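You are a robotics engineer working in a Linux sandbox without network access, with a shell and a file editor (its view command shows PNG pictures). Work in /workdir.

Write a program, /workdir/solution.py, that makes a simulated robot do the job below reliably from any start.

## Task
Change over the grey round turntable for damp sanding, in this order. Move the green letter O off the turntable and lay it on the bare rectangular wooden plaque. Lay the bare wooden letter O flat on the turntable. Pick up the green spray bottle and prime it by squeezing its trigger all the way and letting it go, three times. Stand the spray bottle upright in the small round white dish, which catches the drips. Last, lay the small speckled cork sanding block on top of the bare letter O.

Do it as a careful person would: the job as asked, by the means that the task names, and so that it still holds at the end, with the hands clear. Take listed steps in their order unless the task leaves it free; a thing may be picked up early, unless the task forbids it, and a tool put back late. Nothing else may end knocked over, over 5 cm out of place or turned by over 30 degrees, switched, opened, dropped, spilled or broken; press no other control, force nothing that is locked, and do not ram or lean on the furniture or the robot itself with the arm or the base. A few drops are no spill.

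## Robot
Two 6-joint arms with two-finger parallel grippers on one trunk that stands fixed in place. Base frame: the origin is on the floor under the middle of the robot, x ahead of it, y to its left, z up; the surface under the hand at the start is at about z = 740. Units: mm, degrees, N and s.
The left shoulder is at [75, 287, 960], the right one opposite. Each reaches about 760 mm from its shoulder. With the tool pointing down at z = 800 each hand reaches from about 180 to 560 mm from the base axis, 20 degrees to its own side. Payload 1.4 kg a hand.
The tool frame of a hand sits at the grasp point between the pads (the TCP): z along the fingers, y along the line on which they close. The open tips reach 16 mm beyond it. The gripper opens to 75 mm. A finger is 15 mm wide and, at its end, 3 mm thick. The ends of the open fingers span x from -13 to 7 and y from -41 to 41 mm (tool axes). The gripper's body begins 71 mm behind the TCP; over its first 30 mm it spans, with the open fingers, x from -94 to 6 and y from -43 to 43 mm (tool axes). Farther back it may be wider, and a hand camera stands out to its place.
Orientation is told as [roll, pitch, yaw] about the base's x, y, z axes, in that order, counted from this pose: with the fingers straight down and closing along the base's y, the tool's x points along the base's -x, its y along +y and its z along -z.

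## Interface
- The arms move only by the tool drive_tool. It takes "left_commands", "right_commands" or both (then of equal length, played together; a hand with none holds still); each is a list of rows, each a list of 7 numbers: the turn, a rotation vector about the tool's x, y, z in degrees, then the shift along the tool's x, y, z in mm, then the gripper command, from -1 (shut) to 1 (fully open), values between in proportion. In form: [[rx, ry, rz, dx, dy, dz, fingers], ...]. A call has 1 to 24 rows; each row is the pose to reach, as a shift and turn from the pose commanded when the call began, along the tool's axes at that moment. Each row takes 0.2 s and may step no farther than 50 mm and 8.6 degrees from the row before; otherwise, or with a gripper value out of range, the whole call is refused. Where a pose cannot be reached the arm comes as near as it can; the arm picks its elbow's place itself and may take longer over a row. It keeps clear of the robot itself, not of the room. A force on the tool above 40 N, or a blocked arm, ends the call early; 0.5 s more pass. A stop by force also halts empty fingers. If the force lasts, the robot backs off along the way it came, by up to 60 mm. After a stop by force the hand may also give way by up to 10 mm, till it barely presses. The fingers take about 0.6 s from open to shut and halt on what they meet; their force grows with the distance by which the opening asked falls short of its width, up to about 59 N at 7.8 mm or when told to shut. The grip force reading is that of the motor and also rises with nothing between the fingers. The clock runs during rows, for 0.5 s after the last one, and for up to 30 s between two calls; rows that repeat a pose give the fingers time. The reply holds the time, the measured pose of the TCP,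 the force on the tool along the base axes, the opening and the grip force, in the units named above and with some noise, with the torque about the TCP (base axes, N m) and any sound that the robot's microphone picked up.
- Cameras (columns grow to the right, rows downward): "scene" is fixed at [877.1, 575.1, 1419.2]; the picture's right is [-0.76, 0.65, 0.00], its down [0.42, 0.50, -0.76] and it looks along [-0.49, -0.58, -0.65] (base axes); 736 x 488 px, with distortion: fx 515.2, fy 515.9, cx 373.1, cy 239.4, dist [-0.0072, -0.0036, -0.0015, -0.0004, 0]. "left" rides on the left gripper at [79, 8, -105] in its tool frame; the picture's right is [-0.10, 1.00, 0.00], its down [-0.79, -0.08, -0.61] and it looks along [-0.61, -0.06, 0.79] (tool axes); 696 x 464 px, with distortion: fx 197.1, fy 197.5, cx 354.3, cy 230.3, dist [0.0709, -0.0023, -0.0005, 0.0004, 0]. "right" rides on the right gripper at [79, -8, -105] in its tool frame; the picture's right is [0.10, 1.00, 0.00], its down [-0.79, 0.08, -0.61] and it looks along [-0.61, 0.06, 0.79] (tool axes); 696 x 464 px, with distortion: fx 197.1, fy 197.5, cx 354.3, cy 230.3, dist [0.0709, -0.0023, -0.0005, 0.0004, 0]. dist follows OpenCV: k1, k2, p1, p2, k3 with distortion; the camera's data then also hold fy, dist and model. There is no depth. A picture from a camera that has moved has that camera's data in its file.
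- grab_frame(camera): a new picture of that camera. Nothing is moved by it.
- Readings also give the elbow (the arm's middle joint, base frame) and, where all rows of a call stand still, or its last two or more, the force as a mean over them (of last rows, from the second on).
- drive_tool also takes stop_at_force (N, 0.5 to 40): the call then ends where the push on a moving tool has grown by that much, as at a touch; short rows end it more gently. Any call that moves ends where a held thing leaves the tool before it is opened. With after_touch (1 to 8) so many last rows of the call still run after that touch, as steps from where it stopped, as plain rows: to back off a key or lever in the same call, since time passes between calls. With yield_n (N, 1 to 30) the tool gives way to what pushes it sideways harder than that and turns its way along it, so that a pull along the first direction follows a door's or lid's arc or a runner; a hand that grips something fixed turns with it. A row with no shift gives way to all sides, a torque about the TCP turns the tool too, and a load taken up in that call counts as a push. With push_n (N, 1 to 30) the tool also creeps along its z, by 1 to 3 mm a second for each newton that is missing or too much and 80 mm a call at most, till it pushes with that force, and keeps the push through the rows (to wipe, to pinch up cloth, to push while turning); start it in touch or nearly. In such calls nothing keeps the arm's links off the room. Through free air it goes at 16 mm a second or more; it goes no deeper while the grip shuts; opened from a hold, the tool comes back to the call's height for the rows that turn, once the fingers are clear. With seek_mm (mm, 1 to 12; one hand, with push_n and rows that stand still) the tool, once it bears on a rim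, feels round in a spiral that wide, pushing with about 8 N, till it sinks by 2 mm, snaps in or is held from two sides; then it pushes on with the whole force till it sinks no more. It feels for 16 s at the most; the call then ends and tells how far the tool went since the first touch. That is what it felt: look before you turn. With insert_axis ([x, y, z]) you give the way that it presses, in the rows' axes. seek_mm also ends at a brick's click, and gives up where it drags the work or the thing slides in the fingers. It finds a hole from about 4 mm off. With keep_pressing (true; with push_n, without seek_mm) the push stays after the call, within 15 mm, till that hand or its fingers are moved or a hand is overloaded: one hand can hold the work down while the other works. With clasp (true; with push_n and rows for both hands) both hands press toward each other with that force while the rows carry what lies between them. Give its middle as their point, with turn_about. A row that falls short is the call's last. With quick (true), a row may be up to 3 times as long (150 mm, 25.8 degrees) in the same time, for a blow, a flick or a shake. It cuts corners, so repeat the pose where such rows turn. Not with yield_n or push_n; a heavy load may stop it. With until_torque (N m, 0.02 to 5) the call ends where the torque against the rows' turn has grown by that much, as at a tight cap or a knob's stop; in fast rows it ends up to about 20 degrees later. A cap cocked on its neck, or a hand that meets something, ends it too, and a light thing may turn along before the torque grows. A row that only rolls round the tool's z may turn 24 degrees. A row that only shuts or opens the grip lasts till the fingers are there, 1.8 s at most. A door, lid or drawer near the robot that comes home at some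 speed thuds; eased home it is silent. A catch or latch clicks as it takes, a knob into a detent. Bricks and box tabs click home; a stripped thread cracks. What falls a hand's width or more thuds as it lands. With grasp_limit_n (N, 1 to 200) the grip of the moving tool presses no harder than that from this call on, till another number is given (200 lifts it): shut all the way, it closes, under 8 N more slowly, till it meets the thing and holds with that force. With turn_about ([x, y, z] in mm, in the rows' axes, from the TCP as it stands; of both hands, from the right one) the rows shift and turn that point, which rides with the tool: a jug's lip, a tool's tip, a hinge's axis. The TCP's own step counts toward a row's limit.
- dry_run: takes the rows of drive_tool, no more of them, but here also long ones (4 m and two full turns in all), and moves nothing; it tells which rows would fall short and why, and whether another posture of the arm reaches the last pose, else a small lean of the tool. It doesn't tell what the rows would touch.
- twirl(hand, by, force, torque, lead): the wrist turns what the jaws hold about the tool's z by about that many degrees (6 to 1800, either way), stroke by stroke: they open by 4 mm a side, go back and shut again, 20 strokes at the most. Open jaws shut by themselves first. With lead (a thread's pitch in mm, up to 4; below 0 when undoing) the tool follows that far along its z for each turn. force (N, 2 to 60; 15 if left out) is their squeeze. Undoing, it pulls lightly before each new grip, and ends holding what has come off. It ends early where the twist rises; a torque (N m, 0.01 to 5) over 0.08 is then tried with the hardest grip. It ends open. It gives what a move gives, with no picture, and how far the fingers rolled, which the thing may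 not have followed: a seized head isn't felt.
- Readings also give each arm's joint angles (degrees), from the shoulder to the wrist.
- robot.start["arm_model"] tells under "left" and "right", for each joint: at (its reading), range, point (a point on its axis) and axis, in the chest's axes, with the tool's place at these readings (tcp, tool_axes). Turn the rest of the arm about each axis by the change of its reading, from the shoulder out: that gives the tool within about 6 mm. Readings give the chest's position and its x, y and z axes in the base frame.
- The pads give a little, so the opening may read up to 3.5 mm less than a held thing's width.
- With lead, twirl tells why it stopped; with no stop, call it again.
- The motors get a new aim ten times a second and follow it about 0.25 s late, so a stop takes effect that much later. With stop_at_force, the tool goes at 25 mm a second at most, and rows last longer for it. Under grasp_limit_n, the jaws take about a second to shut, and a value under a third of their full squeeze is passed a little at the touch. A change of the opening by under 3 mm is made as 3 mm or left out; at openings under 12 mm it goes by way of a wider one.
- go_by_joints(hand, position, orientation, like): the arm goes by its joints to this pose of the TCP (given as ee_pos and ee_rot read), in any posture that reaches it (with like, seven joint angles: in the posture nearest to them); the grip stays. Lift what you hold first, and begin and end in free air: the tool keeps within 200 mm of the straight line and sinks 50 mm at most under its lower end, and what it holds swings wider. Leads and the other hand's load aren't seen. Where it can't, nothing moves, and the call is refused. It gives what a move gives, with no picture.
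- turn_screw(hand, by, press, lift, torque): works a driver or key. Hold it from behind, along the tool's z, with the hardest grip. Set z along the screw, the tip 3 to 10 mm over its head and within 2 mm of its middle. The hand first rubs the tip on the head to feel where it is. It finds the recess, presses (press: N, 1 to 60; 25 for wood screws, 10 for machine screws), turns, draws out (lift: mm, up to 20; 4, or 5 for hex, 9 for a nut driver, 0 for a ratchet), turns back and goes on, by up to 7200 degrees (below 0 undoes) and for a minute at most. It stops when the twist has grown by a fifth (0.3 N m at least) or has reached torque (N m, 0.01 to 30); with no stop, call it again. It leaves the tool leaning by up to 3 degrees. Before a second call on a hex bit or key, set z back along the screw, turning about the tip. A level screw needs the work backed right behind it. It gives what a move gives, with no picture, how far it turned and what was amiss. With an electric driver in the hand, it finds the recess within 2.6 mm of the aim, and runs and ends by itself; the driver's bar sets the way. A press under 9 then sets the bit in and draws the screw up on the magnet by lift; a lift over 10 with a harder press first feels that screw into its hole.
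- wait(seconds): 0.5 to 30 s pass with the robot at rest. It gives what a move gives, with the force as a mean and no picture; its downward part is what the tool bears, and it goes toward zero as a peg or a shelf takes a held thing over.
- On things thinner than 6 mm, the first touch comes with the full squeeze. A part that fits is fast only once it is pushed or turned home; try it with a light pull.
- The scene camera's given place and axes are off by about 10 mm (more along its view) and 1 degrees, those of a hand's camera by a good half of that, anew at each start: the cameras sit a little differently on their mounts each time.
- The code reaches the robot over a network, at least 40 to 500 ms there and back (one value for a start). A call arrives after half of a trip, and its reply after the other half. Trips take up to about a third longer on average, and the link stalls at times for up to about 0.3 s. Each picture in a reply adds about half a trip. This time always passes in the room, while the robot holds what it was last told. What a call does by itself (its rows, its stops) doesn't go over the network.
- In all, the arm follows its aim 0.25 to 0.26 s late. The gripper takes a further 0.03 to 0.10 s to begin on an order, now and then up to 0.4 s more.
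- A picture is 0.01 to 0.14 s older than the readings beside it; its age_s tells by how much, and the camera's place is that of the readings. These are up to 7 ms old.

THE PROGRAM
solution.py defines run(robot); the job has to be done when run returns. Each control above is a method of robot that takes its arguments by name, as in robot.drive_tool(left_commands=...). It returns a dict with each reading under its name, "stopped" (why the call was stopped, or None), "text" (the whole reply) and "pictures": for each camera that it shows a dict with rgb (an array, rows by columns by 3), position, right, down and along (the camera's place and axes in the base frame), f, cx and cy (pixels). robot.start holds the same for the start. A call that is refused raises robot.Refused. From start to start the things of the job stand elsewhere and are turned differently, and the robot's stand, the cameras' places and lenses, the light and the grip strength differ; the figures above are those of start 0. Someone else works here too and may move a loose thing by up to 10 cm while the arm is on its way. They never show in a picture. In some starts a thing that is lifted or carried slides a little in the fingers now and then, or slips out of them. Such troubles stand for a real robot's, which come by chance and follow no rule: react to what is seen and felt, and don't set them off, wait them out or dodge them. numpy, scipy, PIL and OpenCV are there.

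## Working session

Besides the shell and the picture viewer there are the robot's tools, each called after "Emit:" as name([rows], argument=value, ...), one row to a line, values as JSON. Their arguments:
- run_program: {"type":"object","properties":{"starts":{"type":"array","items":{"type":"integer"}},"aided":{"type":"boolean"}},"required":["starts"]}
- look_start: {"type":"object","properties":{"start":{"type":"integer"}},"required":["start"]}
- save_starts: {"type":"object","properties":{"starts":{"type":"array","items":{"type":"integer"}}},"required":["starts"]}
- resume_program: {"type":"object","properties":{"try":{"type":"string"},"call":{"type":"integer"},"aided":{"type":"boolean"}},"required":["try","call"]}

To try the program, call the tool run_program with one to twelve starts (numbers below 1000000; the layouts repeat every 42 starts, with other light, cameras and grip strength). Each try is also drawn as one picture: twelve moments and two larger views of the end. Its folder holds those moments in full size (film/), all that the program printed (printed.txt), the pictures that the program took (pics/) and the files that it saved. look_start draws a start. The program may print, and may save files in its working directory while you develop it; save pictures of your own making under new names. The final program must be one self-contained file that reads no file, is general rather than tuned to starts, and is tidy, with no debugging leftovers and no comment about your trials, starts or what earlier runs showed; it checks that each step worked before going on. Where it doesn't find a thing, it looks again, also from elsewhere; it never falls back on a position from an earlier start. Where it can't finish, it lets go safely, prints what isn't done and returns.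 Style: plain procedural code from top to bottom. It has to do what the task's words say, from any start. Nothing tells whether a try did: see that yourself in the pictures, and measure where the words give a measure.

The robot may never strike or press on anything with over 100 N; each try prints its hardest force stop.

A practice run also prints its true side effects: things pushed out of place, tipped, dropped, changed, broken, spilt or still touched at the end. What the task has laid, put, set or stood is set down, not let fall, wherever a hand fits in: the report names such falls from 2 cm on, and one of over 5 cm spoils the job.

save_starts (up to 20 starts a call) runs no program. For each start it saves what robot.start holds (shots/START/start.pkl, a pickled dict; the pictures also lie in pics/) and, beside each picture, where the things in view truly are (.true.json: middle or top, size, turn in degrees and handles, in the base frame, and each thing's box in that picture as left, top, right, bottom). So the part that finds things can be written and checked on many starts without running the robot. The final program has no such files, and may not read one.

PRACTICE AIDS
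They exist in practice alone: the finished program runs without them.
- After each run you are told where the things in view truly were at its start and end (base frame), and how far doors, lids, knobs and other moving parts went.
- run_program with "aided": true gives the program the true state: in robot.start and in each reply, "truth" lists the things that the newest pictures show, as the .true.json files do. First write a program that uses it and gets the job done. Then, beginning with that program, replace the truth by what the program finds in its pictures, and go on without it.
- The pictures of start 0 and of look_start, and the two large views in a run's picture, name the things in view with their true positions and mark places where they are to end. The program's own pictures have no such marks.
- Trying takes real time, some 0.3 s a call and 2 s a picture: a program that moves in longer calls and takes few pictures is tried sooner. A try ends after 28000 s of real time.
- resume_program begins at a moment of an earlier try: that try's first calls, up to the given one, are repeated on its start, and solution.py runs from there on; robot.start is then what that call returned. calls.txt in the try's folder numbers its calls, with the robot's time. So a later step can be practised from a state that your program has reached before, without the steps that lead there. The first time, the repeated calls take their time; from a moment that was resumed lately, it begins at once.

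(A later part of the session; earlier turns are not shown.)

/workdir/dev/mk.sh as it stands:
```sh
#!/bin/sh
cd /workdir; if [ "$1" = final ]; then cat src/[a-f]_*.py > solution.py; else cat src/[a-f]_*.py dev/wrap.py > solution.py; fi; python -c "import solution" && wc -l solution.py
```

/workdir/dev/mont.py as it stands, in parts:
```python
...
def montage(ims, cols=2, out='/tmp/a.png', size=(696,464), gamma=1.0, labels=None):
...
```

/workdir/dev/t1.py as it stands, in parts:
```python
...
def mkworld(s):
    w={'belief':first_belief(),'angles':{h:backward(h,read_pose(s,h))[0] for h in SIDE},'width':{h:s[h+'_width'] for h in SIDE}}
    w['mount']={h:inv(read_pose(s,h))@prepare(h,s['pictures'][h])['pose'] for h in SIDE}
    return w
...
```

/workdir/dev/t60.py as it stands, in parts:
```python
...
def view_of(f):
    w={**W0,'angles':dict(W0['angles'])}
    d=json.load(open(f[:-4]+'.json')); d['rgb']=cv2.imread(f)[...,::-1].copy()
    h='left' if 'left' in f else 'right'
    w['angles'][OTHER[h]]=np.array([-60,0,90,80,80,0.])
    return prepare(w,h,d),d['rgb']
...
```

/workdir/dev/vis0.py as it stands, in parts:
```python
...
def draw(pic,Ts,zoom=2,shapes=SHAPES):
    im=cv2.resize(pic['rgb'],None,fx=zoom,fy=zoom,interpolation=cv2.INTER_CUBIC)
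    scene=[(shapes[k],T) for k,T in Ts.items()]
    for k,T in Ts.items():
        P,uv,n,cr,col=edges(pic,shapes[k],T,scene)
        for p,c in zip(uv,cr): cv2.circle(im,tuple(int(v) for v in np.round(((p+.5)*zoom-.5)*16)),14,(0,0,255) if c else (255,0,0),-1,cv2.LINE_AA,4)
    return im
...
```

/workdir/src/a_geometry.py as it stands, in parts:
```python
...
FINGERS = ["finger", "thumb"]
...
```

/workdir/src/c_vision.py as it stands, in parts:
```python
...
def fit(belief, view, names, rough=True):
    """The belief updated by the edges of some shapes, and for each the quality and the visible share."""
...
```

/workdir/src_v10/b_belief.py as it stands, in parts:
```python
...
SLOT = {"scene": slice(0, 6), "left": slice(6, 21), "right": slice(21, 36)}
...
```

Emit:
run_program(starts=[4053,4040,4033])

```text
start 4053: the program ran to its end; ended at 91 s after 59 calls; force stops 0; side effects: none; picture: runs/063_start4053/film.png
truly, at the start (base frame, mm): ring letter middle [559.0, 341.0, 813.0], turned -3.0 degrees; bare plaque middle [573.0, 530.0, 749.0], turned 158.0 degrees; bare oh letter middle [325.0, 153.0, 755.0], turned -97.0 degrees; banding wheel top top [540.0, 360.0, 798.0], turned -90.0 degrees; water mister middle [357.0, 547.0, 852.0], turned -175.0 degrees; small spray bottle trigger middle [387.0, 549.0, 920.0], turned to -0.0 degrees (shut 0.0, open 20.0); mixing dish middle [207.0, 560.0, 754.0], turned 178.0 degrees; sanding block middle [218.0, 351.0, 755.0], turned 145.0 degrees; stencilled tee letter middle [415.0, -51.0, 755.0], turned -90.0 degrees; mosaic letter middle [418.0, -177.0, 755.0], turned -90.0 degrees; banding wheel head middle [540.0, 360.0, 792.0], turned to 0.0 degrees (shut 0.0, open 360.0);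 banding wheel middle [540.0, 360.0, 762.0], turned -90.0 degrees; filler crumb middle [269.0, -298.0, 741.0], turned -90.0 degrees; stencilled serif letter middle [313.0, -343.0, 755.0], turned -90.0 degrees; bare aitch letter middle [490.0, 685.0, 755.0], turned -93.0 degrees
truly, at the end (base frame, mm): ring letter middle [559.0, 341.0, 813.0], turned -3.0 degrees; bare plaque middle [573.0, 530.0, 749.0], turned 158.0 degrees; bare oh letter middle [325.0, 153.0, 755.0], turned -97.0 degrees; banding wheel top top [540.0, 360.0, 798.0], turned -90.0 degrees; water mister middle [357.0, 547.0, 852.0], turned -175.0 degrees; small spray bottle trigger middle [387.0, 549.0, 920.0], turned to -0.0 degrees (shut 0.0, open 20.0); mixing dish middle [207.0, 560.0, 754.0], turned 178.0 degrees; sanding block middle [218.0, 351.0, 755.0], turned 145.0 degrees; banding wheel head middle [540.0, 360.0, 792.0], turned to 0.0 degrees (shut 0.0, open 360.0); bottle cap middle [745.0, -452.0, 934.0], turned -119.0 degrees; tub lid middle [504.0, -339.0, 789.0], turned -144.0 degrees; filler tub middle [504.0, -339.0, 765.0], turned -144.0 degrees; black paintbrush middle [743.0, -322.0, 829.0], turned -129.0 degrees; jar lid middle [667.0, -166.0, 819.0], turned -155.0 degrees; mosaic letter middle [418.0, -177.0, 755.0], turned -90.0 degrees; stencilled serif letter middle [313.0, -343.0, 755.0], turned -90.0 degrees
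truly, parts that move: small spray bottle trigger turns from 0 (shut) to 20 (open) degrees: -0 at the start, -0 to -0 on the way, -0 at the end; banding wheel head turns from 0 (shut) to 360 (open) degrees: 0 at the start, 0 to 0 on the way, 0 at the end
left -15 52 [0.32 0.66] [-2.3  4.3 -0.4 -0.1 -0.2 -0.2]
left 35 52 [0.77 0.35] [-2.   3.4  2.3 -0.1 -0.   0. ]
left 10 62 [0.51 0.45] [-2.2  3.8  1.1 -0.1 -0.1 -0.1]
left 35 75 [0.71 0.41] [-2.   3.3  2.4 -0.1 -0.   0.1]
left -15 75 [0.49 0.56] [-2.4  3.8  0.9 -0.2 -0.2 -0.4]
left 5 72 [0.41 0.46] [-2.1  3.5  1.7 -0.1 -0.1 -0. ]
right -15 52 [0.63 0.49] [ -1.    2.4 -13.3  -0.    0.    0.1]
right 35 52 [0.65 0.67] [ -1.1   2.5 -13.7   0.   -0.    0.1]
right 10 62 [0.49 0.63] [ -1.1   2.3 -13.2  -0.   -0.    0. ]
right 35 75 [0.45 0.54] [ -1.1   1.9 -11.7  -0.   -0.1  -0.1]
right -15 75 [0.33 0.38] [-0.9  1.2 -9.6 -0.  -0.   0. ]
right 5 72 [0.35 0.5 ] [ -1.2   1.6 -11.   -0.1  -0.1  -0.1]

start 4040: the program ran to its end; ended at 93 s after 58 calls; force stops 0; side effects: none; picture: runs/063_start4040/film.png
truly, at the start (base frame, mm): ring letter middle [666.0, -17.0, 813.0], turned 93.0 degrees; bare plaque middle [627.0, 164.0, 749.0], turned 172.0 degrees; bare oh letter middle [422.0, -186.0, 755.0], turned -10.0 degrees; banding wheel top top [640.0, 10.0, 798.0], turned -90.0 degrees; water mister middle [277.0, 10.0, 852.0], turned 52.0 degrees; small spray bottle trigger middle [258.0, -14.0, 920.0], turned to -0.0 degrees (shut 0.0, open 20.0); mixing dish middle [411.0, 385.0, 754.0], turned -104.0 degrees; sanding block middle [412.0, 95.0, 755.0], turned 21.0 degrees; mosaic letter middle [518.0, -527.0, 755.0], turned -90.0 degrees; stencilled tee letter middle [515.0, -401.0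, 755.0], turned -90.0 degrees; stencilled serif letter middle [413.0, -693.0, 755.0], turned -90.0 degrees; bare aitch letter middle [590.0, 335.0, 755.0], turned -93.0 degrees; banding wheel head middle [640.0, 10.0, 792.0], turned to 0.0 degrees (shut 0.0, open 360.0); banding wheel middle [640.0, 10.0, 762.0], turned -90.0 degrees
truly, at the end (base frame, mm): ring letter middle [666.0, -17.0, 813.0], turned 93.0 degrees; bare plaque middle [627.0, 164.0, 749.0], turned 172.0 degrees; bare oh letter middle [422.0, -186.0, 755.0], turned -10.0 degrees; banding wheel top top [640.0, 10.0, 798.0], turned -90.0 degrees; water mister middle [277.0, 10.0, 852.0], turned 52.0 degrees; small spray bottle trigger middle [258.0, -14.0, 920.0], turned to -0.0 degrees (shut 0.0, open 20.0); mixing dish middle [411.0, 385.0, 754.0], turned -104.0 degrees; sanding block middle [412.0, 95.0, 755.0], turned 21.0 degrees; stencilled tee letter middle [515.0, -401.0, 755.0], turned -90.0 degrees; bare aitch letter middle [590.0, 335.0, 755.0], turned -93.0 degrees; mosaic letter middle [518.0, -527.0, 755.0], turned -90.0 degrees; bare ell letter middle [590.0, 479.0, 755.0], turned -90.0 degrees
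truly, parts that move: small spray bottle trigger turns from 0 (shut) to 20 (open) degrees: -0 at the start, -0 to -0 on the way, -0 at the end; banding wheel head turns from 0 (shut) to 360 (open) degrees: 0 at the start, 0 to 0 on the way, 0 at the end
left -15 52 [0.65 0.75] [-2.6  0.1 -4.5 -0.  -0.1  0.1]
left 35 52 [0.84 0.46] [-2.4 -0.5 -2.6 -0.1  0.1  0.2]
left 10 62 [0.57 0.48] [-2.4 -0.5 -2.7 -0.1  0.   0.3]
left 35 75 [0.84 0.4 ] [-2.4 -0.6 -2.5 -0.1  0.   0.3]
left -15 75 [0.46 0.66] [-2.7 -0.5 -2.9 -0.1 -0.2 -0.2]
left 5 72 [0.4  0.46] [-2.4 -0.7 -2.2 -0.1 -0.   0.2]
right -15 52 [0.67 0.38] [ 0.3  3.8 -1.6 -0.1  0.1 -0.2]
right 35 52 [0.63 0.69] [ 0.   4.4 -3.4 -0.1 -0.  -0.4]
right 10 62 [0.61 0.71] [ 0.1  4.4 -3.2 -0.  -0.  -0.4]
right 35 75 [0.53 0.66] [ 0.1  4.3 -3.  -0.  -0.  -0.4]
right -15 75 [0.6  0.53] [ 0.3  3.8 -1.8 -0.1  0.  -0.2]
right 5 72 [0.52 0.62] [ 0.2  4.1 -2.9 -0.1 -0.  -0.3]

start 4033: the program ran to its end; ended at 114 s after 58 calls; force stops 0; side effects: none; picture: runs/063_start4033/film.png
truly, at the start (base frame, mm): ring letter middle [626.0, 18.0, 813.0], turned -170.0 degrees; bare plaque middle [670.0, 169.0, 749.0], turned 9.0 degrees; bare oh letter middle [507.0, -190.0, 755.0], turned -83.0 degrees; water mister middle [445.0, 97.0, 852.0], turned 96.0 degrees; small spray bottle trigger middle [448.0, 67.0, 920.0], turned to -0.0 degrees (shut 0.0, open 20.0); mixing dish middle [419.0, 363.0, 754.0], turned 143.0 degrees; sanding block middle [293.0, -114.0, 755.0], turned 82.0 degrees; banding wheel head middle [640.0, 10.0, 792.0], turned to -0.0 degrees (shut 0.0, open 360.0); banding wheel middle [640.0, 10.0, 762.0], turned -90.0 degrees; stencilled tee letter middle [515.0, -401.0, 755.0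], turned -90.0 degrees; bare aitch letter middle [590.0, 335.0, 755.0], turned -93.0 degrees
truly, at the end (base frame, mm): ring letter middle [626.0, 18.0, 813.0], turned -170.0 degrees; bare plaque middle [670.0, 169.0, 749.0], turned 9.0 degrees; bare oh letter middle [507.0, -190.0, 755.0], turned -83.0 degrees; water mister middle [445.0, 97.0, 852.0], turned 96.0 degrees; small spray bottle trigger middle [448.0, 67.0, 920.0], turned to -0.0 degrees (shut 0.0, open 20.0); mixing dish middle [419.0, 363.0, 754.0], turned 143.0 degrees; sanding block middle [293.0, -114.0, 755.0], turned 82.0 degrees; stencilled tee letter middle [515.0, -401.0, 755.0], turned -90.0 degrees; bare aitch letter middle [590.0, 335.0, 755.0], turned -93.0 degrees; bare ell letter middle [590.0, 478.0, 755.0], turned -90.0 degrees; mosaic letter middle [518.0, -527.0, 755.0], turned -90.0 degrees
truly, parts that move: small spray bottle trigger turns from 0 (shut) to 20 (open) degrees: -0 at the start, -0 to -0 on the way, -0 at the end; banding wheel head turns from 0 (shut) to 360 (open) degrees: -0 at the start, -0 to -0 on the way, -0 at the end
left -15 52 [0.3  0.44] [-2.9  4.4  9.2 -0.1 -0.1  0. ]
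left 35 52 [0.75 0.36] [-2.6  3.7 10.9 -0.1 -0.   0.2]
left 10 62 [0.59 0.41] [-2.7  3.9 10.6 -0.1 -0.   0.2]
left 35 75 [0.79 0.36] [-2.6  3.5 11.4 -0.1 -0.   0.2]
left -15 75 [0.47 0.52] [-3.   4.  10.3 -0.1 -0.2 -0.2]
left 5 72 [0.49 0.42] [-2.7  3.7 10.9 -0.2 -0.1  0.2]
right -15 52 [0.68 0.45] [ 0.9  5.5  3.2 -0.3  0.   0.2]
right 35 52 [0.54 0.48] [ 0.6  5.9  2.1 -0.3  0.   0. ]
right 10 62 [0.56 0.61] [ 0.6  5.9  2.4 -0.3  0.   0. ]
right 35 75 [0.4  0.55] [ 0.4  5.2  4.1 -0.3 -0.  -0.2]
right -15 75 [0.56 0.46] [ 0.9  5.2  3.9 -0.4  0.1  0.2]
right 5 72 [0.49 0.51] [ 0.7  5.5  3.2 -0.4  0.   0.1]
```

```bash
cd /workdir; dev/mk.sh final; cp solution.py dev/final_v11.py; rm -rf src_v11; cp -r src src_v11; diff dev/final_v10.py solution.py
```

```text
1954 solution.py
207,208c207,208
<     "finger": [part(FINGER[:3]), part(FINGER[2:], "dark", step=2)],
<     "thumb": [part(MIRRORED[:3]), part(MIRRORED[2:], "dark", step=2)],
---
>     "finger": [part(FINGER[:3]), part(FINGER[2:], "black", step=2)],
>     "thumb": [part(MIRRORED[:3]), part(MIRRORED[2:], "black", step=2)],
426a427
>     dark = ramp(value, 0.55, 0.4) * ramp(rich * value, 0.12, 0.07)
428c429
<             "dark": ramp(value, 0.55, 0.4) * ramp(rich * value, 0.12, 0.07)}
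---
>             "dark": dark, "black": dark * (0.3 + 0.7 * ramp(value, 0.32, 0.18))}
515c516
<         keep = in_frame(view, project(view, apply(seen_as[0], points))) & ~(crease & (colour == "dark"))
---
>         keep = in_frame(view, project(view, apply(seen_as[0], points))) & ~(crease & (colour == "black"))
1504,1505c1505,1508
<     for heading in SIDE[hand] * np.array([5, 30, -15]):
<         travel(world, hand, pointing([60, 300 * SIDE[hand], HIGH + 130] + 450 * turn("z", heading)[:, 0], heading, 72))
---
>     for swing, tilt in [(5, 72), *world["dice"].uniform([-15, 52], [35, 75], (3, 2))]:
>         heading = SIDE[hand] * swing
>         place = [60, 300 * SIDE[hand], HIGH + 130] + 450 * turn("z", heading)[:, 0]
>         travel(world, hand, pointing(place, heading, tilt))
```

Emit:
run_program(starts=[4056,4057,4058,4059,4061,4062,4063,4064,4065,4066,4067,4068])

```text
start 4056: the program ran to its end; ended at 542 s after 290 calls; force stops 0; side effects: none; picture: runs/064_start4056/film.png
truly, at the start (base frame, mm): ring letter middle [585.0, -169.0, 813.0], turned 136.0 degrees; bare plaque middle [689.0, 8.0, 749.0], turned -55.0 degrees; bare oh letter middle [356.0, -228.0, 755.0], turned 52.0 degrees; banding wheel top top [601.0, -163.0, 798.0], turned -135.0 degrees; water mister middle [422.0, 76.0, 852.0], turned -25.0 degrees; small spray bottle trigger middle [394.0, 90.0, 920.0], turned to -0.0 degrees (shut 0.0, open 20.0); mixing dish middle [588.0, 222.0, 754.0], turned -106.0 degrees; sanding block middle [489.0, -57.0, 755.0], turned -34.0 degrees; stencilled tee letter middle [222.0, -365.0, 755.0], turned -135.0 degrees; banding wheel head middle [601.0, -163.0, 792.0], turned to -0.0 degrees (shut 0.0, open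 360.0); banding wheel middle [601.0, -163.0, 762.0], turned -135.0 degrees; mosaic letter middle [135.0, -457.0, 755.0], turned -135.0 degrees; grey paintbrush middle [457.0, -532.0, 746.0], turned -57.0 degrees; jar lid middle [319.0, -624.0, 819.0], turned 160.0 degrees
truly, at the end (base frame, mm): ring letter middle [691.0, 4.0, 773.0], turned 55.0 degrees; bare plaque middle [690.0, 8.0, 749.0], turned -55.0 degrees; bare oh letter middle [603.0, -164.0, 813.0], turned 90.0 degrees; banding wheel top top [601.0, -163.0, 798.0], turned -128.0 degrees; water mister middle [580.0, 222.0, 861.0], turned -20.0 degrees; small spray bottle trigger middle [550.0, 231.0, 929.0], turned to -0.0 degrees (shut 0.0, open 20.0); mixing dish middle [590.0, 222.0, 754.0], turned -106.0 degrees; sanding block middle [606.0, -165.0, 844.0], turned 4.0 degrees; jar lid middle [319.0, -624.0, 819.0], turned 160.0 degrees; sage paint jar middle [319.0, -624.0, 782.0], turned 160.0 degrees; mosaic letter middle [135.0, -457.0, 755.0], turned -135.0 degrees; stencilled tee letter middle [222.0, -365.0, 755.0], turned -135.0 degrees; tub lid middle [81.0, -632.0, 789.0], turned 171.0 degrees; filler tub middle [81.0, -632.0, 765.0], turned 171.0 degrees; black paintbrush middle [262.0, -789.0, 829.0], turned -174.0 degrees; grey paintbrush middle [457.0, -532.0, 746.0], turned -57.0 degrees
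truly, parts that move: small spray bottle trigger turns from 0 (shut) to 20 (open) degrees: -0 at the start, -0 to 20 on the way, -0 at the end; banding wheel head turns from 0 (shut) to 360 (open) degrees: -0 at the start, -0.1 to 7 on the way, 7 at the end
Trouble: the green O slipped out of the right hand
The turntable is changed over.

start 4057: the program ran to its end; ended at 529 s after 308 calls; force stops 0; side effects: none; picture: runs/064_start4057/film.png
truly, at the start (base frame, mm): ring letter middle [687.0, -18.0, 813.0], turned -42.0 degrees; bare plaque middle [635.0, 137.0, 749.0], turned 4.0 degrees; bare oh letter middle [587.0, -224.0, 755.0], turned 28.0 degrees; banding wheel top top [690.0, -40.0, 798.0], turned -90.0 degrees; water mister middle [367.0, 63.0, 852.0], turned -174.0 degrees; small spray bottle trigger middle [398.0, 66.0, 920.0], turned to -0.0 degrees (shut 0.0, open 20.0); mixing dish middle [442.0, 345.0, 754.0], turned -60.0 degrees; sanding block middle [511.0, -54.0, 755.0], turned 173.0 degrees; banding wheel head middle [690.0, -40.0, 792.0], turned to -0.0 degrees (shut 0.0, open 360.0)
truly, at the end (base frame, mm): ring letter middle [637.0, 138.0, 773.0], turned -85.0 degrees; bare plaque middle [635.0, 137.0, 749.0], turned 4.0 degrees; bare oh letter middle [676.0, -46.0, 813.0], turned 96.0 degrees; water mister middle [452.0, 348.0, 861.0], turned -177.0 degrees; small spray bottle trigger middle [484.0, 352.0, 929.0], turned to -0.0 degrees (shut 0.0, open 20.0); mixing dish middle [443.0, 345.0, 754.0], turned -61.0 degrees; sanding block middle [683.0, -44.0, 844.0], turned -169.0 degrees; stencilled serif letter middle [463.0, -743.0, 755.0], turned -90.0 degrees; mosaic letter middle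 [568.0, -577.0, 755.0], turned -90.0 degrees
truly, parts that move: small spray bottle trigger turns from 0 (shut) to 20 (open) degrees: -0 at the start, -0 to 20 on the way, -0 at the end; banding wheel head turns from 0 (shut) to 360 (open) degrees: -0 at the start, -1.2 to 4.2 on the way, 4.2 at the end; glue gun trigger turns from 0 (shut) to 22 (open) degrees: -0 at the start, -0 to -0 on the way, -0 at the end
Trouble: the green O is not where it was
The turntable is changed over.

start 4058: the program ran to its end; ended at 381 s after 225 calls; force stops 0; side effects: none; picture: runs/064_start4058/film.png
truly, at the start (base frame, mm): ring letter middle [503.0, 303.0, 813.0], turned 177.0 degrees; bare plaque middle [579.0, 490.0, 749.0], turned 174.0 degrees; bare oh letter middle [386.0, 91.0, 755.0], turned -12.0 degrees; banding wheel top top [540.0, 310.0, 798.0], turned -90.0 degrees; water mister middle [389.0, 471.0, 852.0], turned 103.0 degrees; small spray bottle trigger middle [396.0, 441.0, 920.0], turned to -0.0 degrees (shut 0.0, open 20.0); mixing dish middle [312.0, 641.0, 754.0], turned -61.0 degrees; sanding block middle [301.0, 360.0, 755.0], turned 81.0 degrees; mosaic letter middle [418.0, -227.0, 755.0], turned -90.0 degrees; tub lid middle [504.0, -389.0, 789.0], turned -144.0 degrees; stencilled serif letter middle [313.0, -393.0, 755.0], turned -90.0 degrees; filler tub middle [504.0, -389.0, 765.0], turned -144.0 degrees; stencilled tee letter middle [415.0, -101.0, 755.0], turned -90.0 degrees; daisy letter middle [438.0, -526.0, 758.0], turned -90.0 degrees; jar lid middle [667.0, -216.0, 819.0], turned -155.0 degrees; jar lid middle [628.0, -467.0, 805.0], turned -97.0 degrees
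truly, at the end (base frame, mm): ring letter middle [578.0, 488.0, 773.0], turned 85.0 degrees; bare plaque middle [580.0, 490.0, 749.0], turned 174.0 degrees; bare oh letter middle [540.0, 309.0, 813.0], turned 71.0 degrees; water mister middle [306.0, 639.0, 862.0], turned 31.0 degrees; small spray bottle trigger middle [279.0, 622.0, 929.0], turned to -0.0 degrees (shut 0.0, open 20.0); mixing dish middle [314.0, 642.0, 754.0], turned -61.0 degrees; sanding block middle [540.0, 309.0, 844.0], turned -18.0 degrees; stencilled serif letter middle [313.0, -393.0, 755.0], turned -90.0 degrees; daisy letter middle [438.0, -526.0, 758.0], turned -90.0 degrees; tub lid middle [504.0, -389.0, 789.0], turned -144.0 degrees; bare aitch letter middle [490.0, 635.0, 755.0], turned -93.0 degrees; flowered mug middle [511.0, -695.0, 791.0], turned -154.0 degrees; filler tub middle [504.0, -389.0, 765.0], turned -144.0 degrees; banding wheel head middle [540.0, 310.0, 792.0], turned to 3.8 degrees (shut 0.0, open 360.0); mosaic letter middle [418.0, -227.0, 755.0], turned -90.0 degrees
truly, parts that move: small spray bottle trigger turns from 0 (shut) to 20 (open) degrees: -0 at the start, -0 to 20 on the way, -0 at the end; banding wheel head turns from 0 (shut) to 360 (open) degrees: -0 at the start, -0 to 4 on the way, 3.8 at the end
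The turntable is changed over.

start 4059: the program ran to its end; ended at 430 s after 264 calls; force stops 0; side effects: none; picture: runs/064_start4059/film.png
truly, at the start (base frame, mm): ring letter middle [547.0, -197.0, 813.0], turned -143.0 degrees; bare plaque middle [654.0, -47.0, 749.0], turned 117.0 degrees; bare oh letter middle [304.0, -232.0, 755.0], turned -117.0 degrees; banding wheel top top [566.0, -198.0, 798.0], turned -135.0 degrees; water mister middle [544.0, 85.0, 852.0], turned -72.0 degrees; small spray bottle trigger middle [535.0, 114.0, 920.0], turned to -0.0 degrees (shut 0.0, open 20.0); mixing dish middle [488.0, 235.0, 754.0], turned -47.0 degrees; sanding block middle [264.0, -47.0, 755.0], turned 79.0 degrees; banding wheel head middle [566.0, -198.0, 792.0], turned to -0.0 degrees (shut 0.0, open 360.0); stencilled tee letter middle [187.0, -400.0, 755.0], turned -135.0 degrees; banding wheel middle [566.0, -198.0, 762.0], turned -135.0 degrees; grey paintbrush middle [421.0, -567.0, 746.0], turned -57.0 degrees; mosaic letter middle [100.0, -492.0, 755.0], turned -135.0 degrees
truly, at the end (base frame, mm): ring letter middle [649.0, -28.0, 773.0], turned -92.0 degrees; bare plaque middle [655.0, -47.0, 749.0], turned 117.0 degrees; bare oh letter middle [565.0, -202.0, 813.0], turned -32.0 degrees; water mister middle [481.0, 232.0, 862.0], turned 15.0 degrees; mixing dish middle [489.0, 235.0, 754.0], turned -48.0 degrees; sanding block middle [566.0, -200.0, 844.0], turned 58.0 degrees; jar lid middle [284.0, -659.0, 819.0], turned 160.0 degrees; stencilled tee letter middle [187.0, -400.0, 755.0], turned -135.0 degrees; sage paint jar middle [284.0, -659.0, 782.0], turned 160.0 degrees; mosaic letter middle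 [100.0, -492.0, 755.0], turned -135.0 degrees; tub lid middle [46.0, -667.0, 789.0], turned 171.0 degrees; grey paintbrush middle [421.0, -567.0, 746.0], turned -57.0 degrees; filler tub middle [46.0, -667.0, 765.0], turned 171.0 degrees; crumpled glove middle [387.0, -684.0, 746.0]; black paintbrush middle [227.0, -824.0, 829.0], turned -174.0 degrees; jar lid middle [78.0, -810.0, 805.0], turned -142.0 degrees
truly, parts that move: small spray bottle trigger turns from 0 (shut) to 20 (open) degrees: -0 at the start, -0 to 20 on the way, -0 at the end; banding wheel head turns from 0 (shut) to 360 (open) degrees: -0 at the start, -2 to -0 on the way, -2 at the end
The turntable is changed over.

start 4061: the program ran to its end; ended at 548 s after 404 calls; force stops 0; side effects: none; picture: runs/064_start4061/film.png
truly, at the start (base frame, mm): ring letter middle [605.0, -146.0, 813.0], turned 21.0 degrees; bare plaque middle [726.0, -47.0, 749.0], turned -61.0 degrees; bare oh letter middle [280.0, -83.0, 755.0], turned 29.0 degrees; banding wheel top top [601.0, -163.0, 798.0], turned -135.0 degrees; water mister middle [586.0, 71.0, 852.0], turned -37.0 degrees; small spray bottle trigger middle [562.0, 90.0, 920.0], turned to -0.0 degrees (shut 0.0, open 20.0); mixing dish middle [554.0, 258.0, 754.0], turned 109.0 degrees; sanding block middle [422.0, -16.0, 755.0], turned -153.0 degrees; stencilled tee letter middle [222.0, -365.0, 755.0], turned -135.0 degrees; banding wheel head middle [601.0, -163.0, 792.0], turned to -0.0 degrees (shut 0.0, open 360.0); banding wheel middle [601.0, -163.0, 762.0], turned -135.0 degrees; mosaic letter middle [135.0, -457.0, 755.0], turned -135.0 degrees
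truly, at the end (base frame, mm): ring letter middle [727.0, -48.0, 773.0], turned 38.0 degrees; bare plaque middle [728.0, -50.0, 749.0], turned -62.0 degrees; bare oh letter middle [604.0, -163.0, 813.0], turned -38.0 degrees; water mister middle [547.0, 258.0, 862.0], turned 3.0 degrees; small spray bottle trigger middle [517.0, 257.0, 930.0], turned to -0.0 degrees (shut 0.0, open 20.0); mixing dish middle [555.0, 257.0, 754.0], turned 110.0 degrees; sanding block middle [608.0, -164.0, 844.0], turned -136.0 degrees; jar lid middle [319.0, -624.0, 819.0], turned 160.0 degrees; sage paint jar middle [319.0, -624.0, 782.0], turned 160.0 degrees; mosaic letter middle [135.0, -457.0, 755.0], turned -135.0 degrees; stencilled tee letter middle [222.0, -365.0, 755.0], turned -135.0 degrees; tub lid middle [81.0, -632.0, 789.0], turned 171.0 degrees; filler tub middle [81.0, -632.0, 765.0], turned 171.0 degrees; black paintbrush middle [263.0, -789.0, 829.0], turned -174.0 degrees; grey paintbrush middle [457.0, -532.0, 746.0], turned -57.0 degrees; jar lid middle [114.0, -775.0, 805.0], turned -142.0 degrees
truly, parts that move: small spray bottle trigger turns from 0 (shut) to 20 (open) degrees: -0 at the start, -0 to 20 on the way, -0 at the end; banding wheel head turns from 0 (shut) to 360 (open) degrees: -0 at the start, -0.2 to 5.3 on the way, 5.3 at the end
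Trouble: the bare O is not where it was
The turntable is changed over.

start 4062: the program ran to its end; ended at 397 s after 225 calls; force stops 0; side effects: none; picture: runs/064_start4062/film.png
truly, at the start (base frame, mm): ring letter middle [586.0, -165.0, 813.0], turned 145.0 degrees; bare plaque middle [721.0, 0.0, 749.0], turned -45.0 degrees; bare oh letter middle [315.0, -172.0, 755.0], turned -57.0 degrees; banding wheel top top [601.0, -163.0, 798.0], turned -135.0 degrees; water mister middle [513.0, 113.0, 852.0], turned -60.0 degrees; small spray bottle trigger middle [498.0, 140.0, 920.0], turned to -0.0 degrees (shut 0.0, open 20.0); mixing dish middle [572.0, 251.0, 754.0], turned 154.0 degrees; sanding block middle [443.0, -79.0, 755.0], turned 155.0 degrees; jar lid middle [319.0, -624.0, 819.0], turned 160.0 degrees; stencilled tee letter middle [222.0, -365.0, 755.0], turned -135.0 degrees; mosaic letter middle [135.0, -457.0, 755.0], turned -135.0 degrees; sage paint jar middle [319.0, -624.0, 782.0], turned 160.0 degrees; tub lid middle [81.0, -632.0, 789.0], turned 171.0 degrees; grey paintbrush middle [457.0, -532.0, 746.0], turned -57.0 degrees; filler tub middle [81.0, -632.0, 765.0], turned 171.0 degrees; crumpled glove middle [423.0, -648.0, 746.0]
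truly, at the end (base frame, mm): ring letter middle [705.0, 1.0, 773.0], turned 105.0 degrees; bare plaque middle [722.0, 0.0, 749.0], turned -45.0 degrees; bare oh letter middle [601.0, -165.0, 813.0], turned -70.0 degrees; banding wheel top top [601.0, -163.0, 798.0], turned -131.0 degrees; water mister middle [562.0, 254.0, 861.0], turned -38.0 degrees; small spray bottle trigger middle [535.0, 271.0, 928.0], turned to -0.0 degrees (shut 0.0, open 20.0); mixing dish middle [573.0, 251.0, 754.0], turned 154.0 degrees; sanding block middle [608.0, -168.0, 844.0], turned -165.0 degrees; jar lid middle [319.0, -624.0, 819.0], turned 160.0 degrees; sage paint jar middle [319.0, -624.0, 782.0], turned 160.0 degrees; mosaic letter middle [135.0, -457.0, 755.0], turned -135.0 degrees; stencilled tee letter middle [222.0, -365.0, 755.0], turned -135.0 degrees; tub lid middle [81.0, -632.0, 789.0], turned 171.0 degrees; filler tub middle [81.0, -632.0, 765.0], turned 171.0 degrees; black paintbrush middle [262.0, -789.0, 829.0], turned -174.0 degrees; grey paintbrush middle [457.0, -532.0, 746.0], turned -57.0 degrees
truly, parts that move: small spray bottle trigger turns from 0 (shut) to 20 (open) degrees: -0 at the start, -0 to 20 on the way, -0 at the end; banding wheel head turns from 0 (shut) to 360 (open) degrees: -0 at the start, -1.5 to 3.9 on the way, 3.9 at the end
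The turntable is changed over.

start 4063: the program ran to its end; ended at 230 s after 159 calls; force stops 0; side effects: none; picture: runs/064_start4063/film.png
truly, at the start (base frame, mm): ring letter middle [637.0, -98.0, 813.0], turned -29.0 degrees; bare plaque middle [711.0, 35.0, 749.0], turned -28.0 degrees; bare oh letter middle [308.0, -64.0, 755.0], turned -125.0 degrees; banding wheel top top [636.0, -127.0, 798.0], turned -135.0 degrees; water mister middle [524.0, 112.0, 852.0], turned -45.0 degrees; small spray bottle trigger middle [503.0, 134.0, 920.0], turned to -0.0 degrees (shut 0.0, open 20.0); mixing dish middle [568.0, 231.0, 754.0], turned 5.0 degrees; sanding block middle [375.0, 100.0, 755.0], turned -170.0 degrees; jar lid middle [355.0, -589.0, 819.0], turned 160.0 degrees; mosaic letter middle [170.0, -421.0, 755.0], turned -135.0 degrees; stencilled tee letter middle [257.0, -330.0, 755.0], turned -135.0 degrees; sage paint jar middle [355.0, -589.0, 782.0], turned 160.0 degrees; tub lid middle [117.0, -596.0, 789.0], turned 171.0 degrees; black paintbrush middle [298.0, -753.0, 829.0], turned -174.0 degrees; grey paintbrush middle [492.0, -497.0, 746.0], turned -57.0 degrees; crumpled glove middle [458.0, -613.0, 746.0]
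truly, at the end (base frame, mm): ring letter middle [637.0, -98.0, 813.0], turned -29.0 degrees; bare plaque middle [711.0, 35.0, 749.0], turned -28.0 degrees; bare oh letter middle [308.0, -64.0, 755.0], turned -125.0 degrees; banding wheel top top [636.0, -127.0, 798.0], turned -135.0 degrees; water mister middle [524.0, 112.0, 852.0], turned -45.0 degrees; small spray bottle trigger middle [503.0, 134.0, 920.0], turned to -0.0 degrees (shut 0.0, open 20.0); mixing dish middle [568.0, 231.0, 754.0], turned 5.0 degrees; sanding block middle [375.0, 100.0, 755.0], turned -170.0 degrees; jar lid middle [355.0, -589.0, 819.0], turned 160.0 degrees; tub lid middle [117.0, -596.0, 789.0], turned 171.0 degrees; sage paint jar middle [355.0, -589.0, 782.0], turned 160.0 degrees; mosaic letter middle [170.0, -421.0, 755.0], turned -135.0 degrees; black paintbrush middle [298.0, -753.0, 829.0], turned -174.0 degrees; jar lid middle [149.0, -739.0, 805.0], turned -142.0 degrees; bottle cap middle [207.0, -846.0, 934.0], turned -164.0 degrees; stencilled tee letter middle [257.0, -330.0, 755.0], turned -135.0 degrees
truly, parts that move: small spray bottle trigger turns from 0 (shut) to 20 (open) degrees: -0 at the start, -0 to -0 on the way, -0 at the end; banding wheel head turns from 0 (shut) to 360 (open) degrees: -0 at the start, -0 to -0 on the way, -0 at the end
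Trouble: the right camera does not show the fingers
Trouble: the right camera does not show the fingers
Trouble: the right camera does not show the fingers
Trouble: the right camera does not show the fingers
Trouble: the right camera does not show the fingers
Trouble: the right camera does not show the fingers
Trouble: the right camera does not show the fingers
Not done: find the things; lay the green O on the plaque; lay the bare O on the turntable; prime the bottle; stand the bottle in the dish; lay the block on the bare O; check that all of it holds

start 4064: the program ran to its end; ended at 463 s after 277 calls; force stops 0; side effects: none; picture: runs/064_start4064/film.png
truly, at the start (base frame, mm): ring letter middle [571.0, 364.0, 813.0], turned 33.0 degrees; bare plaque middle [627.0, 510.0, 749.0], turned -177.0 degrees; bare oh letter middle [493.0, 82.0, 755.0], turned 91.0 degrees; banding wheel top top [590.0, 360.0, 798.0], turned -90.0 degrees; water mister middle [251.0, 450.0, 852.0], turned -129.0 degrees; small spray bottle trigger middle [271.0, 473.0, 920.0], turned to -0.0 degrees (shut 0.0, open 20.0); mixing dish middle [280.0, 601.0, 754.0], turned -76.0 degrees; sanding block middle [262.0, 282.0, 755.0], turned 48.0 degrees; stencilled tee letter middle [465.0, -51.0, 755.0], turned -90.0 degrees; banding wheel head middle [590.0, 360.0, 792.0], turned to -0.0 degrees (shut 0.0, open 360.0); mosaic letter middle [468.0, -177.0, 755.0], turned -90.0 degrees; banding wheel middle [590.0, 360.0, 762.0], turned -90.0 degrees; stencilled serif letter middle [363.0, -343.0, 755.0], turned -90.0 degrees
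truly, at the end (base frame, mm): ring letter middle [628.0, 533.0, 773.0], turned 83.0 degrees; bare plaque middle [628.0, 510.0, 749.0], turned -177.0 degrees; bare oh letter middle [590.0, 358.0, 813.0], turned 94.0 degrees; water mister middle [289.0, 597.0, 862.0], turned -178.0 degrees; small spray bottle trigger middle [320.0, 594.0, 929.0], turned to -0.0 degrees (shut 0.0, open 20.0); mixing dish middle [280.0, 601.0, 754.0], turned -76.0 degrees; sanding block middle [593.0, 357.0, 844.0], turned -111.0 degrees; stencilled serif letter middle [363.0, -343.0, 755.0], turned -90.0 degrees; daisy letter middle [488.0, -476.0, 758.0], turned -90.0 degrees; flowered mug middle [561.0, -645.0, 791.0], turned -154.0 degrees; patterned dish middle [302.0, -814.0, 750.0], turned 166.0 degrees; tub lid middle [554.0, -340.0, 789.0], turned -144.0 degrees
truly, parts that move: small spray bottle trigger turns from 0 (shut) to 20 (open) degrees: -0 at the start, -0 to 20 on the way, -0 at the end; banding wheel head turns from 0 (shut) to 360 (open) degrees: -0 at the start, -0 to 1.7 on the way, 1.7 at the end
The turntable is changed over.

start 4065: the program ran to its end; ended at 541 s after 303 calls; force stops 0; side effects: none; picture: runs/064_start4065/film.png
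truly, at the start (base frame, mm): ring letter middle [538.0, 332.0, 813.0], turned 43.0 degrees; bare plaque middle [510.0, 501.0, 749.0], turned -7.0 degrees; bare oh letter middle [368.0, 83.0, 755.0], turned 11.0 degrees; banding wheel top top [540.0, 310.0, 798.0], turned -90.0 degrees; water mister middle [202.0, 466.0, 852.0], turned 1.0 degrees; small spray bottle trigger middle [171.0, 465.0, 920.0], turned to -0.0 degrees (shut 0.0, open 20.0); mixing dish middle [286.0, 662.0, 754.0], turned 136.0 degrees; sanding block middle [328.0, 283.0, 755.0], turned -162.0 degrees; stencilled tee letter middle [415.0, -101.0, 755.0], turned -90.0 degrees; banding wheel head middle [540.0, 310.0, 792.0], turned to -0.0 degrees (shut 0.0, open 360.0); banding wheel middle [540.0, 310.0, 762.0], turned -90.0 degrees; mosaic letter middle [418.0, -227.0, 755.0], turned -90.0 degrees; bare aitch letter middle [490.0, 635.0, 755.0], turned -93.0 degrees; filler crumb middle [269.0, -348.0, 741.0], turned -90.0 degrees
truly, at the end (base frame, mm): ring letter middle [508.0, 501.0, 773.0], turned 84.0 degrees; bare plaque middle [510.0, 501.0, 749.0], turned -7.0 degrees; bare oh letter middle [540.0, 310.0, 813.0], turned 66.0 degrees; water mister middle [280.0, 659.0, 862.0], turned 41.0 degrees; mixing dish middle [287.0, 662.0, 754.0], turned 137.0 degrees; sanding block middle [540.0, 310.0, 844.0], turned 157.0 degrees; stencilled serif letter middle [313.0, -393.0, 755.0], turned -90.0 degrees; daisy letter middle [438.0, -526.0, 758.0], turned -90.0 degrees; tub lid middle [504.0, -389.0, 789.0], turned -144.0 degrees; bare aitch letter middle [490.0, 635.0, 755.0], turned -93.0 degrees; filler tub middle [504.0, -389.0, 765.0], turned -144.0 degrees; flowered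 mug middle [511.0, -695.0, 791.0], turned -154.0 degrees; mosaic letter middle [418.0, -227.0, 755.0], turned -90.0 degrees; banding wheel head middle [540.0, 310.0, 792.0], turned to 5.1 degrees (shut 0.0, open 360.0)
truly, parts that move: small spray bottle trigger turns from 0 (shut) to 20 (open) degrees: -0 at the start, -0 to 20 on the way, -0 at the end; banding wheel head turns from 0 (shut) to 360 (open) degrees: -0 at the start, -0 to 5.5 on the way, 5.1 at the end
Trouble: the bare O slipped out of the left hand
Trouble: the left arm stopped (left hand): the held thing left the tool; the commanded pose is now the measured one
Trouble: the bottle does not rest well on the dish
The turntable is changed over.

start 4066: the program ran to its end; ended at 422 s after 245 calls; force stops 0; side effects: none; picture: runs/064_start4066/film.png
truly, at the start (base frame, mm): ring letter middle [615.0, -147.0, 813.0], turned -172.0 degrees; bare plaque middle [728.0, -44.0, 749.0], turned -63.0 degrees; bare oh letter middle [397.0, -115.0, 755.0], turned 167.0 degrees; banding wheel top top [601.0, -163.0, 798.0], turned -135.0 degrees; water mister middle [470.0, 178.0, 852.0], turned -33.0 degrees; small spray bottle trigger middle [444.0, 194.0, 920.0], turned to -0.0 degrees (shut 0.0, open 20.0); mixing dish middle [610.0, 245.0, 754.0], turned -46.0 degrees; sanding block middle [293.0, 12.0, 755.0], turned -128.0 degrees; jar lid middle [319.0, -624.0, 819.0], turned 160.0 degrees; stencilled tee letter middle [222.0, -365.0, 755.0], turned -135.0 degrees; mosaic letter middle [135.0, -457.0, 755.0], turned -135.0 degrees; sage paint jar middle [319.0, -624.0, 782.0], turned 160.0 degrees; grey paintbrush middle [457.0, -532.0, 746.0], turned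 -57.0 degrees; tub lid middle [81.0, -632.0, 789.0], turned 171.0 degrees; filler tub middle [81.0, -632.0, 765.0], turned 171.0 degrees; crumpled glove middle [423.0, -648.0, 746.0]
truly, at the end (base frame, mm): ring letter middle [733.0, -30.0, 773.0], turned -132.0 degrees; bare plaque middle [731.0, -47.0, 749.0], turned -63.0 degrees; bare oh letter middle [600.0, -164.0, 813.0], turned 163.0 degrees; water mister middle [602.0, 246.0, 861.0], turned -4.0 degrees; small spray bottle trigger middle [572.0, 248.0, 929.0], turned to -0.0 degrees (shut 0.0, open 20.0); mixing dish middle [610.0, 245.0, 754.0], turned -46.0 degrees; sanding block middle [601.0, -164.0, 844.0], turned -118.0 degrees; jar lid middle [319.0, -624.0, 819.0], turned 160.0 degrees; sage paint jar middle [319.0, -624.0, 782.0], turned 160.0 degrees; mosaic letter middle [135.0, -457.0, 755.0], turned -135.0 degrees; tub lid middle [81.0, -632.0, 789.0], turned 171.0 degrees; stencilled tee letter middle [222.0, -365.0, 755.0], turned -135.0 degrees; filler tub middle [81.0, -632.0, 765.0], turned 171.0 degrees; black paintbrush middle [263.0, -789.0, 829.0], turned -174.0 degrees; jar lid middle [114.0, -775.0, 805.0], turned -142.0 degrees; grey paintbrush middle [457.0, -532.0, 746.0], turned -57.0 degrees
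truly, parts that move: small spray bottle trigger turns from 0 (shut) to 20 (open) degrees: -0 at the start, -0 to 20 on the way, -0 at the end; banding wheel head turns from 0 (shut) to 360 (open) degrees: 0 at the start, 0 to 2.1 on the way, 1.9 at the end
The turntable is changed over.

start 4067: the program ran to its end; ended at 406 s after 234 calls; force stops 0; side effects: none; picture: runs/064_start4067/film.png
truly, at the start (base frame, mm): ring letter middle [617.0, 11.0, 813.0], turned 93.0 degrees; bare plaque middle [602.0, 169.0, 749.0], turned 5.0 degrees; bare oh letter middle [578.0, -240.0, 755.0], turned 29.0 degrees; banding wheel top top [640.0, 10.0, 798.0], turned -90.0 degrees; water mister middle [295.0, 70.0, 852.0], turned -24.0 degrees; small spray bottle trigger middle [267.0, 83.0, 920.0], turned to -0.0 degrees (shut 0.0, open 20.0); mixing dish middle [404.0, 292.0, 754.0], turned 18.0 degrees; sanding block middle [320.0, -106.0, 755.0], turned 117.0 degrees
truly, at the end (base frame, mm): ring letter middle [607.0, 183.0, 773.0], turned 95.0 degrees; bare plaque middle [604.0, 169.0, 749.0], turned 5.0 degrees; bare oh letter middle [640.0, 12.0, 813.0], turned 92.0 degrees; banding wheel top top [640.0, 10.0, 798.0], turned -101.0 degrees; water mister middle [395.0, 293.0, 861.0], turned 1.0 degrees; small spray bottle trigger middle [363.0, 293.0, 929.0], turned to -0.0 degrees (shut 0.0, open 20.0); mixing dish middle [405.0, 292.0, 754.0], turned 18.0 degrees; sanding block middle [654.0, 7.0, 844.0], turned 177.0 degrees; stencilled serif letter middle [413.0, -693.0, 755.0], turned -90.0 degrees; mosaic letter middle [518.0, -527.0, 755.0], turned -90.0 degrees; stencilled tee letter middle [515.0, -401.0,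 755.0], turned -90.0 degrees
truly, parts that move: small spray bottle trigger turns from 0 (shut) to 20 (open) degrees: -0 at the start, -0 to 20 on the way, -0 at the end; banding wheel head turns from 0 (shut) to 360 (open) degrees: -0 at the start, -11.2 to -0 on the way, -11.2 at the end
The turntable is changed over.

start 4068: the program ran to its end; ended at 422 s after 231 calls; force stops 0; side effects: none; picture: runs/064_start4068/film.png
truly, at the start (base frame, mm): ring letter middle [299.0, -587.0, 813.0], turned -38.0 degrees; bare plaque middle [510.0, -560.0, 749.0], turned -90.0 degrees; bare oh letter middle [98.0, -514.0, 755.0], turned 173.0 degrees; banding wheel top top [310.0, -590.0, 798.0], turned 180.0 degrees; water mister middle [390.0, -383.0, 852.0], turned 128.0 degrees; small spray bottle trigger middle [409.0, -407.0, 920.0], turned to -0.0 degrees (shut 0.0, open 20.0); mixing dish middle [603.0, -374.0, 754.0], turned -4.0 degrees; sanding block middle [268.0, -229.0, 755.0], turned -153.0 degrees; banding wheel head middle [310.0, -590.0, 792.0], turned to -0.0 degrees (shut 0.0, open 360.0); banding wheel middle [310.0, -590.0, 762.0], turned -180.0 degrees; bare aitch letter middle [635.0, -540.0, 755.0], turned 177.0 degrees; plain mint letter middle [320.0, -805.0, 755.0], turned -100.0 degrees
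truly, at the end (base frame, mm): ring letter middle [510.0, -560.0, 773.0], turned 0.0 degrees; bare plaque middle [510.0, -560.0, 749.0], turned -90.0 degrees; bare oh letter middle [312.0, -586.0, 813.0], turned 135.0 degrees; water mister middle [612.0, -372.0, 861.0], turned -178.0 degrees; small spray bottle trigger middle [642.0, -370.0, 929.0], turned to -0.0 degrees (shut 0.0, open 20.0); mixing dish middle [604.0, -374.0, 754.0], turned -5.0 degrees; sanding block middle [311.0, -586.0, 844.0], turned -135.0 degrees; banding wheel head middle [310.0, -590.0, 792.0], turned to -2.9 degrees (shut 0.0, open 360.0); banding wheel middle [310.0, -590.0, 762.0], turned 180.0 degrees; plain mint letter middle [320.0, -805.0, 755.0], turned -100.0 degrees; stencilled tee letter middle [-101.0, -465.0, 755.0], turned 180.0 degrees
truly, parts that move: small spray bottle trigger turns from 0 (shut) to 20 (open) degrees: -0 at the start, -0 to 20 on the way, -0 at the end; banding wheel head turns from 0 (shut) to 360 (open) degrees: -0 at the start, -2.9 to 0.1 on the way, -2.9 at the end
The turntable is changed over.
```

```bash
cd /workdir; ls runs/064_start4063/pics/*.png | head -50 | xargs -n1 basename | tr '\n' ' '; cat runs/064_start4063/pics/000_right.json; echo; cat runs/064_start4063/pics/000_left.json
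```

```text
000_left.png 000_right.png 000_scene.png 007_left.png 013_right.png 018_right.png 022_right.png 027_right.png 033_left.png 039_right.png 044_right.png 049_right.png 054_right.png 060_left.png 066_right.png 071_right.png 076_right.png 081_right.png 087_left.png 093_right.png 098_right.png 102_right.png 107_right.png 113_left.png 119_right.png 123_right.png 128_right.png 132_right.png 139_left.png 145_right.png 149_right.png 154_right.png 158_right.png 164_left.png 170_right.png 174_right.png 178_right.png 183_right.png {"position": [190.1, -457.8, 1126.5], "right": [-0.0905, 0.9959, -0.0093], "down": [0.7883, 0.0774, 0.6104], "along": [0.6086, 0.048, -0.792], "f": 197.1, "cx": 354.3, "cy": 230.3, "fy": 197.5, "dist": [0.0709, -0.0023, -0.0005, 0.0004, 0], "model": "radial", "age_s": 0.024}
{"position": [226.8, 141.5, 1097.5], "right": [0.1015, 0.9948, -0.0094], "down": [0.7892, -0.0747, 0.6096], "along": [0.6057, -0.0693, -0.7926], "f": 197.1, "cx": 354.3, "cy": 230.3, "fy": 197.5, "dist": [0.0709, -0.0023, -0.0005, 0.0004, 0], "model": "radial", "age_s": 0.025}
```

Emit:
save_starts(starts=[4063])

```text
shots/4063: start.pkl, pics/000_scene.true.json, pics/000_right.true.json, pics/000_left.true.json
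```

```bash
cd /workdir; cat > dev/t63.py <<'E'
import sys; sys.path.insert(0,'dev')
from t60 import *
import t60
t60.W0=W=mkworld(pickle.load(open('shots/4063/start.pkl','rb')))
ims=[];lab=[]
for f in sorted(glob.glob('runs/064_start4063/pics/*_[rl]*.png'))[2:]:
    v,rgb=view_of(f); b,m=fit(W['belief'],v,FINGERS)
    q=[m.get(n,(0,0))[0] for n in FINGERS]
    print(f[-13:],np.array(q)*100,b['error'][SLOT[v['camera']]][9:])
    if len(ims)<6: ims.append(draw(W,b,v,rgb,FINGERS)[250:750,330:1080]); lab.append(f[-13:])
montage(ims,cols=2,size=(750,500),labels=lab)
E
python dev/t63.py
```

```text
/007_left.png [73.3 47.3] [-4.6 -9.9  6.9  0.1 -0.1 -0.1]
013_right.png [7.6 9.1] [ 6.6 -0.4  1.9  0.   0.3  0.1]
018_right.png [7.9 6.8] [ 6.6 -0.3  1.7  0.   0.3  0. ]
022_right.png [7.6 6.9] [ 6.6 -0.3  1.9  0.   0.3  0. ]
027_right.png [6.5 4.9] [ 6.4 -0.5  2.1  0.   0.3  0. ]
/033_left.png [75.9 48.8] [-4.6 -9.9  7.   0.1 -0.1 -0.1]
039_right.png [8.  9.9] [ 6.7 -0.4  1.9  0.   0.3  0.1]
044_right.png [10.4  7.1] [ 6.9  0.4 -0.5 -0.   0.3  0.1]
049_right.png [ 9.2 10. ] [ 6.3  0.2  0.1  0.   0.2 -0.1]
054_right.png [8.3 6.9] [ 6.6 -0.3  1.8  0.   0.3  0. ]
/060_left.png [76.4 46.9] [-4.6 -9.9  6.8  0.1 -0.1 -0.1]
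066_right.png [ 7.9 10.1] [ 6.6 -0.4  1.9  0.1  0.3  0.1]
071_right.png [8.1 7.3] [ 6.7 -0.1  1.1  0.   0.3  0.1]
076_right.png [8.6 7.2] [ 6.5 -0.3  1.5  0.   0.3 -0. ]
081_right.png [7.5 6.6] [ 6.6 -0.4  1.7  0.   0.3  0. ]
/087_left.png [72.4 47.9] [-4.6 -9.9  6.9  0.2 -0.1 -0.1]
093_right.png [7.6 9.6] [ 6.6 -0.5  2.1  0.1  0.3  0.1]
098_right.png [7.8 6.1] [ 6.6 -0.6  2.1  0.   0.3  0. ]
102_right.png [ 7.9 11.3] [ 6.6 -0.5  2.2  0.1  0.3  0.1]
107_right.png [11.6  7.3] [ 6.9  0.6 -1.3 -0.   0.3  0.1]
/113_left.png [78.  46.5] [-4.6 -9.9  6.8  0.1 -0.1 -0.1]
119_right.png [7.5 9. ] [ 6.6 -0.5  2.1  0.   0.3  0.1]
123_right.png [8.7 7.4] [6.6 0.1 0.2 0.  0.3 0. ]
128_right.png [7.6 8.2] [ 6.6 -0.3  1.9  0.   0.3  0. ]
132_right.png [11.1  6.8] [ 6.8  0.6 -1.6 -0.   0.3  0.1]
/139_left.png [77.4 47.3] [-4.6 -9.9  6.9  0.1 -0.1 -0.1]
145_right.png [7.5 8.1] [ 6.6 -0.5  2.2  0.   0.3  0.1]
149_right.png [7.3 9.3] [ 6.5 -0.6  2.4  0.1  0.3  0. ]
154_right.png [8.6 7. ] [6.6 0.  0.3 0.  0.3 0. ]
158_right.png [8.4 8. ] [ 6.6 -0.4  2.   0.   0.3  0. ]
/164_left.png [76.2 46.6] [-4.6 -9.9  6.8  0.1 -0.1 -0.1]
170_right.png [7.8 9.2] [ 6.6 -0.4  2.1  0.   0.3  0.1]
174_right.png [7.5 6.1] [ 6.4 -0.4  1.9  0.   0.3  0. ]
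178_right.png [8.1 6.7] [ 6.6 -0.3  1.8  0.   0.3  0.1]
183_right.png [7.7 7.2] [ 6.6 -0.3  1.7  0.   0.3  0.1]
```

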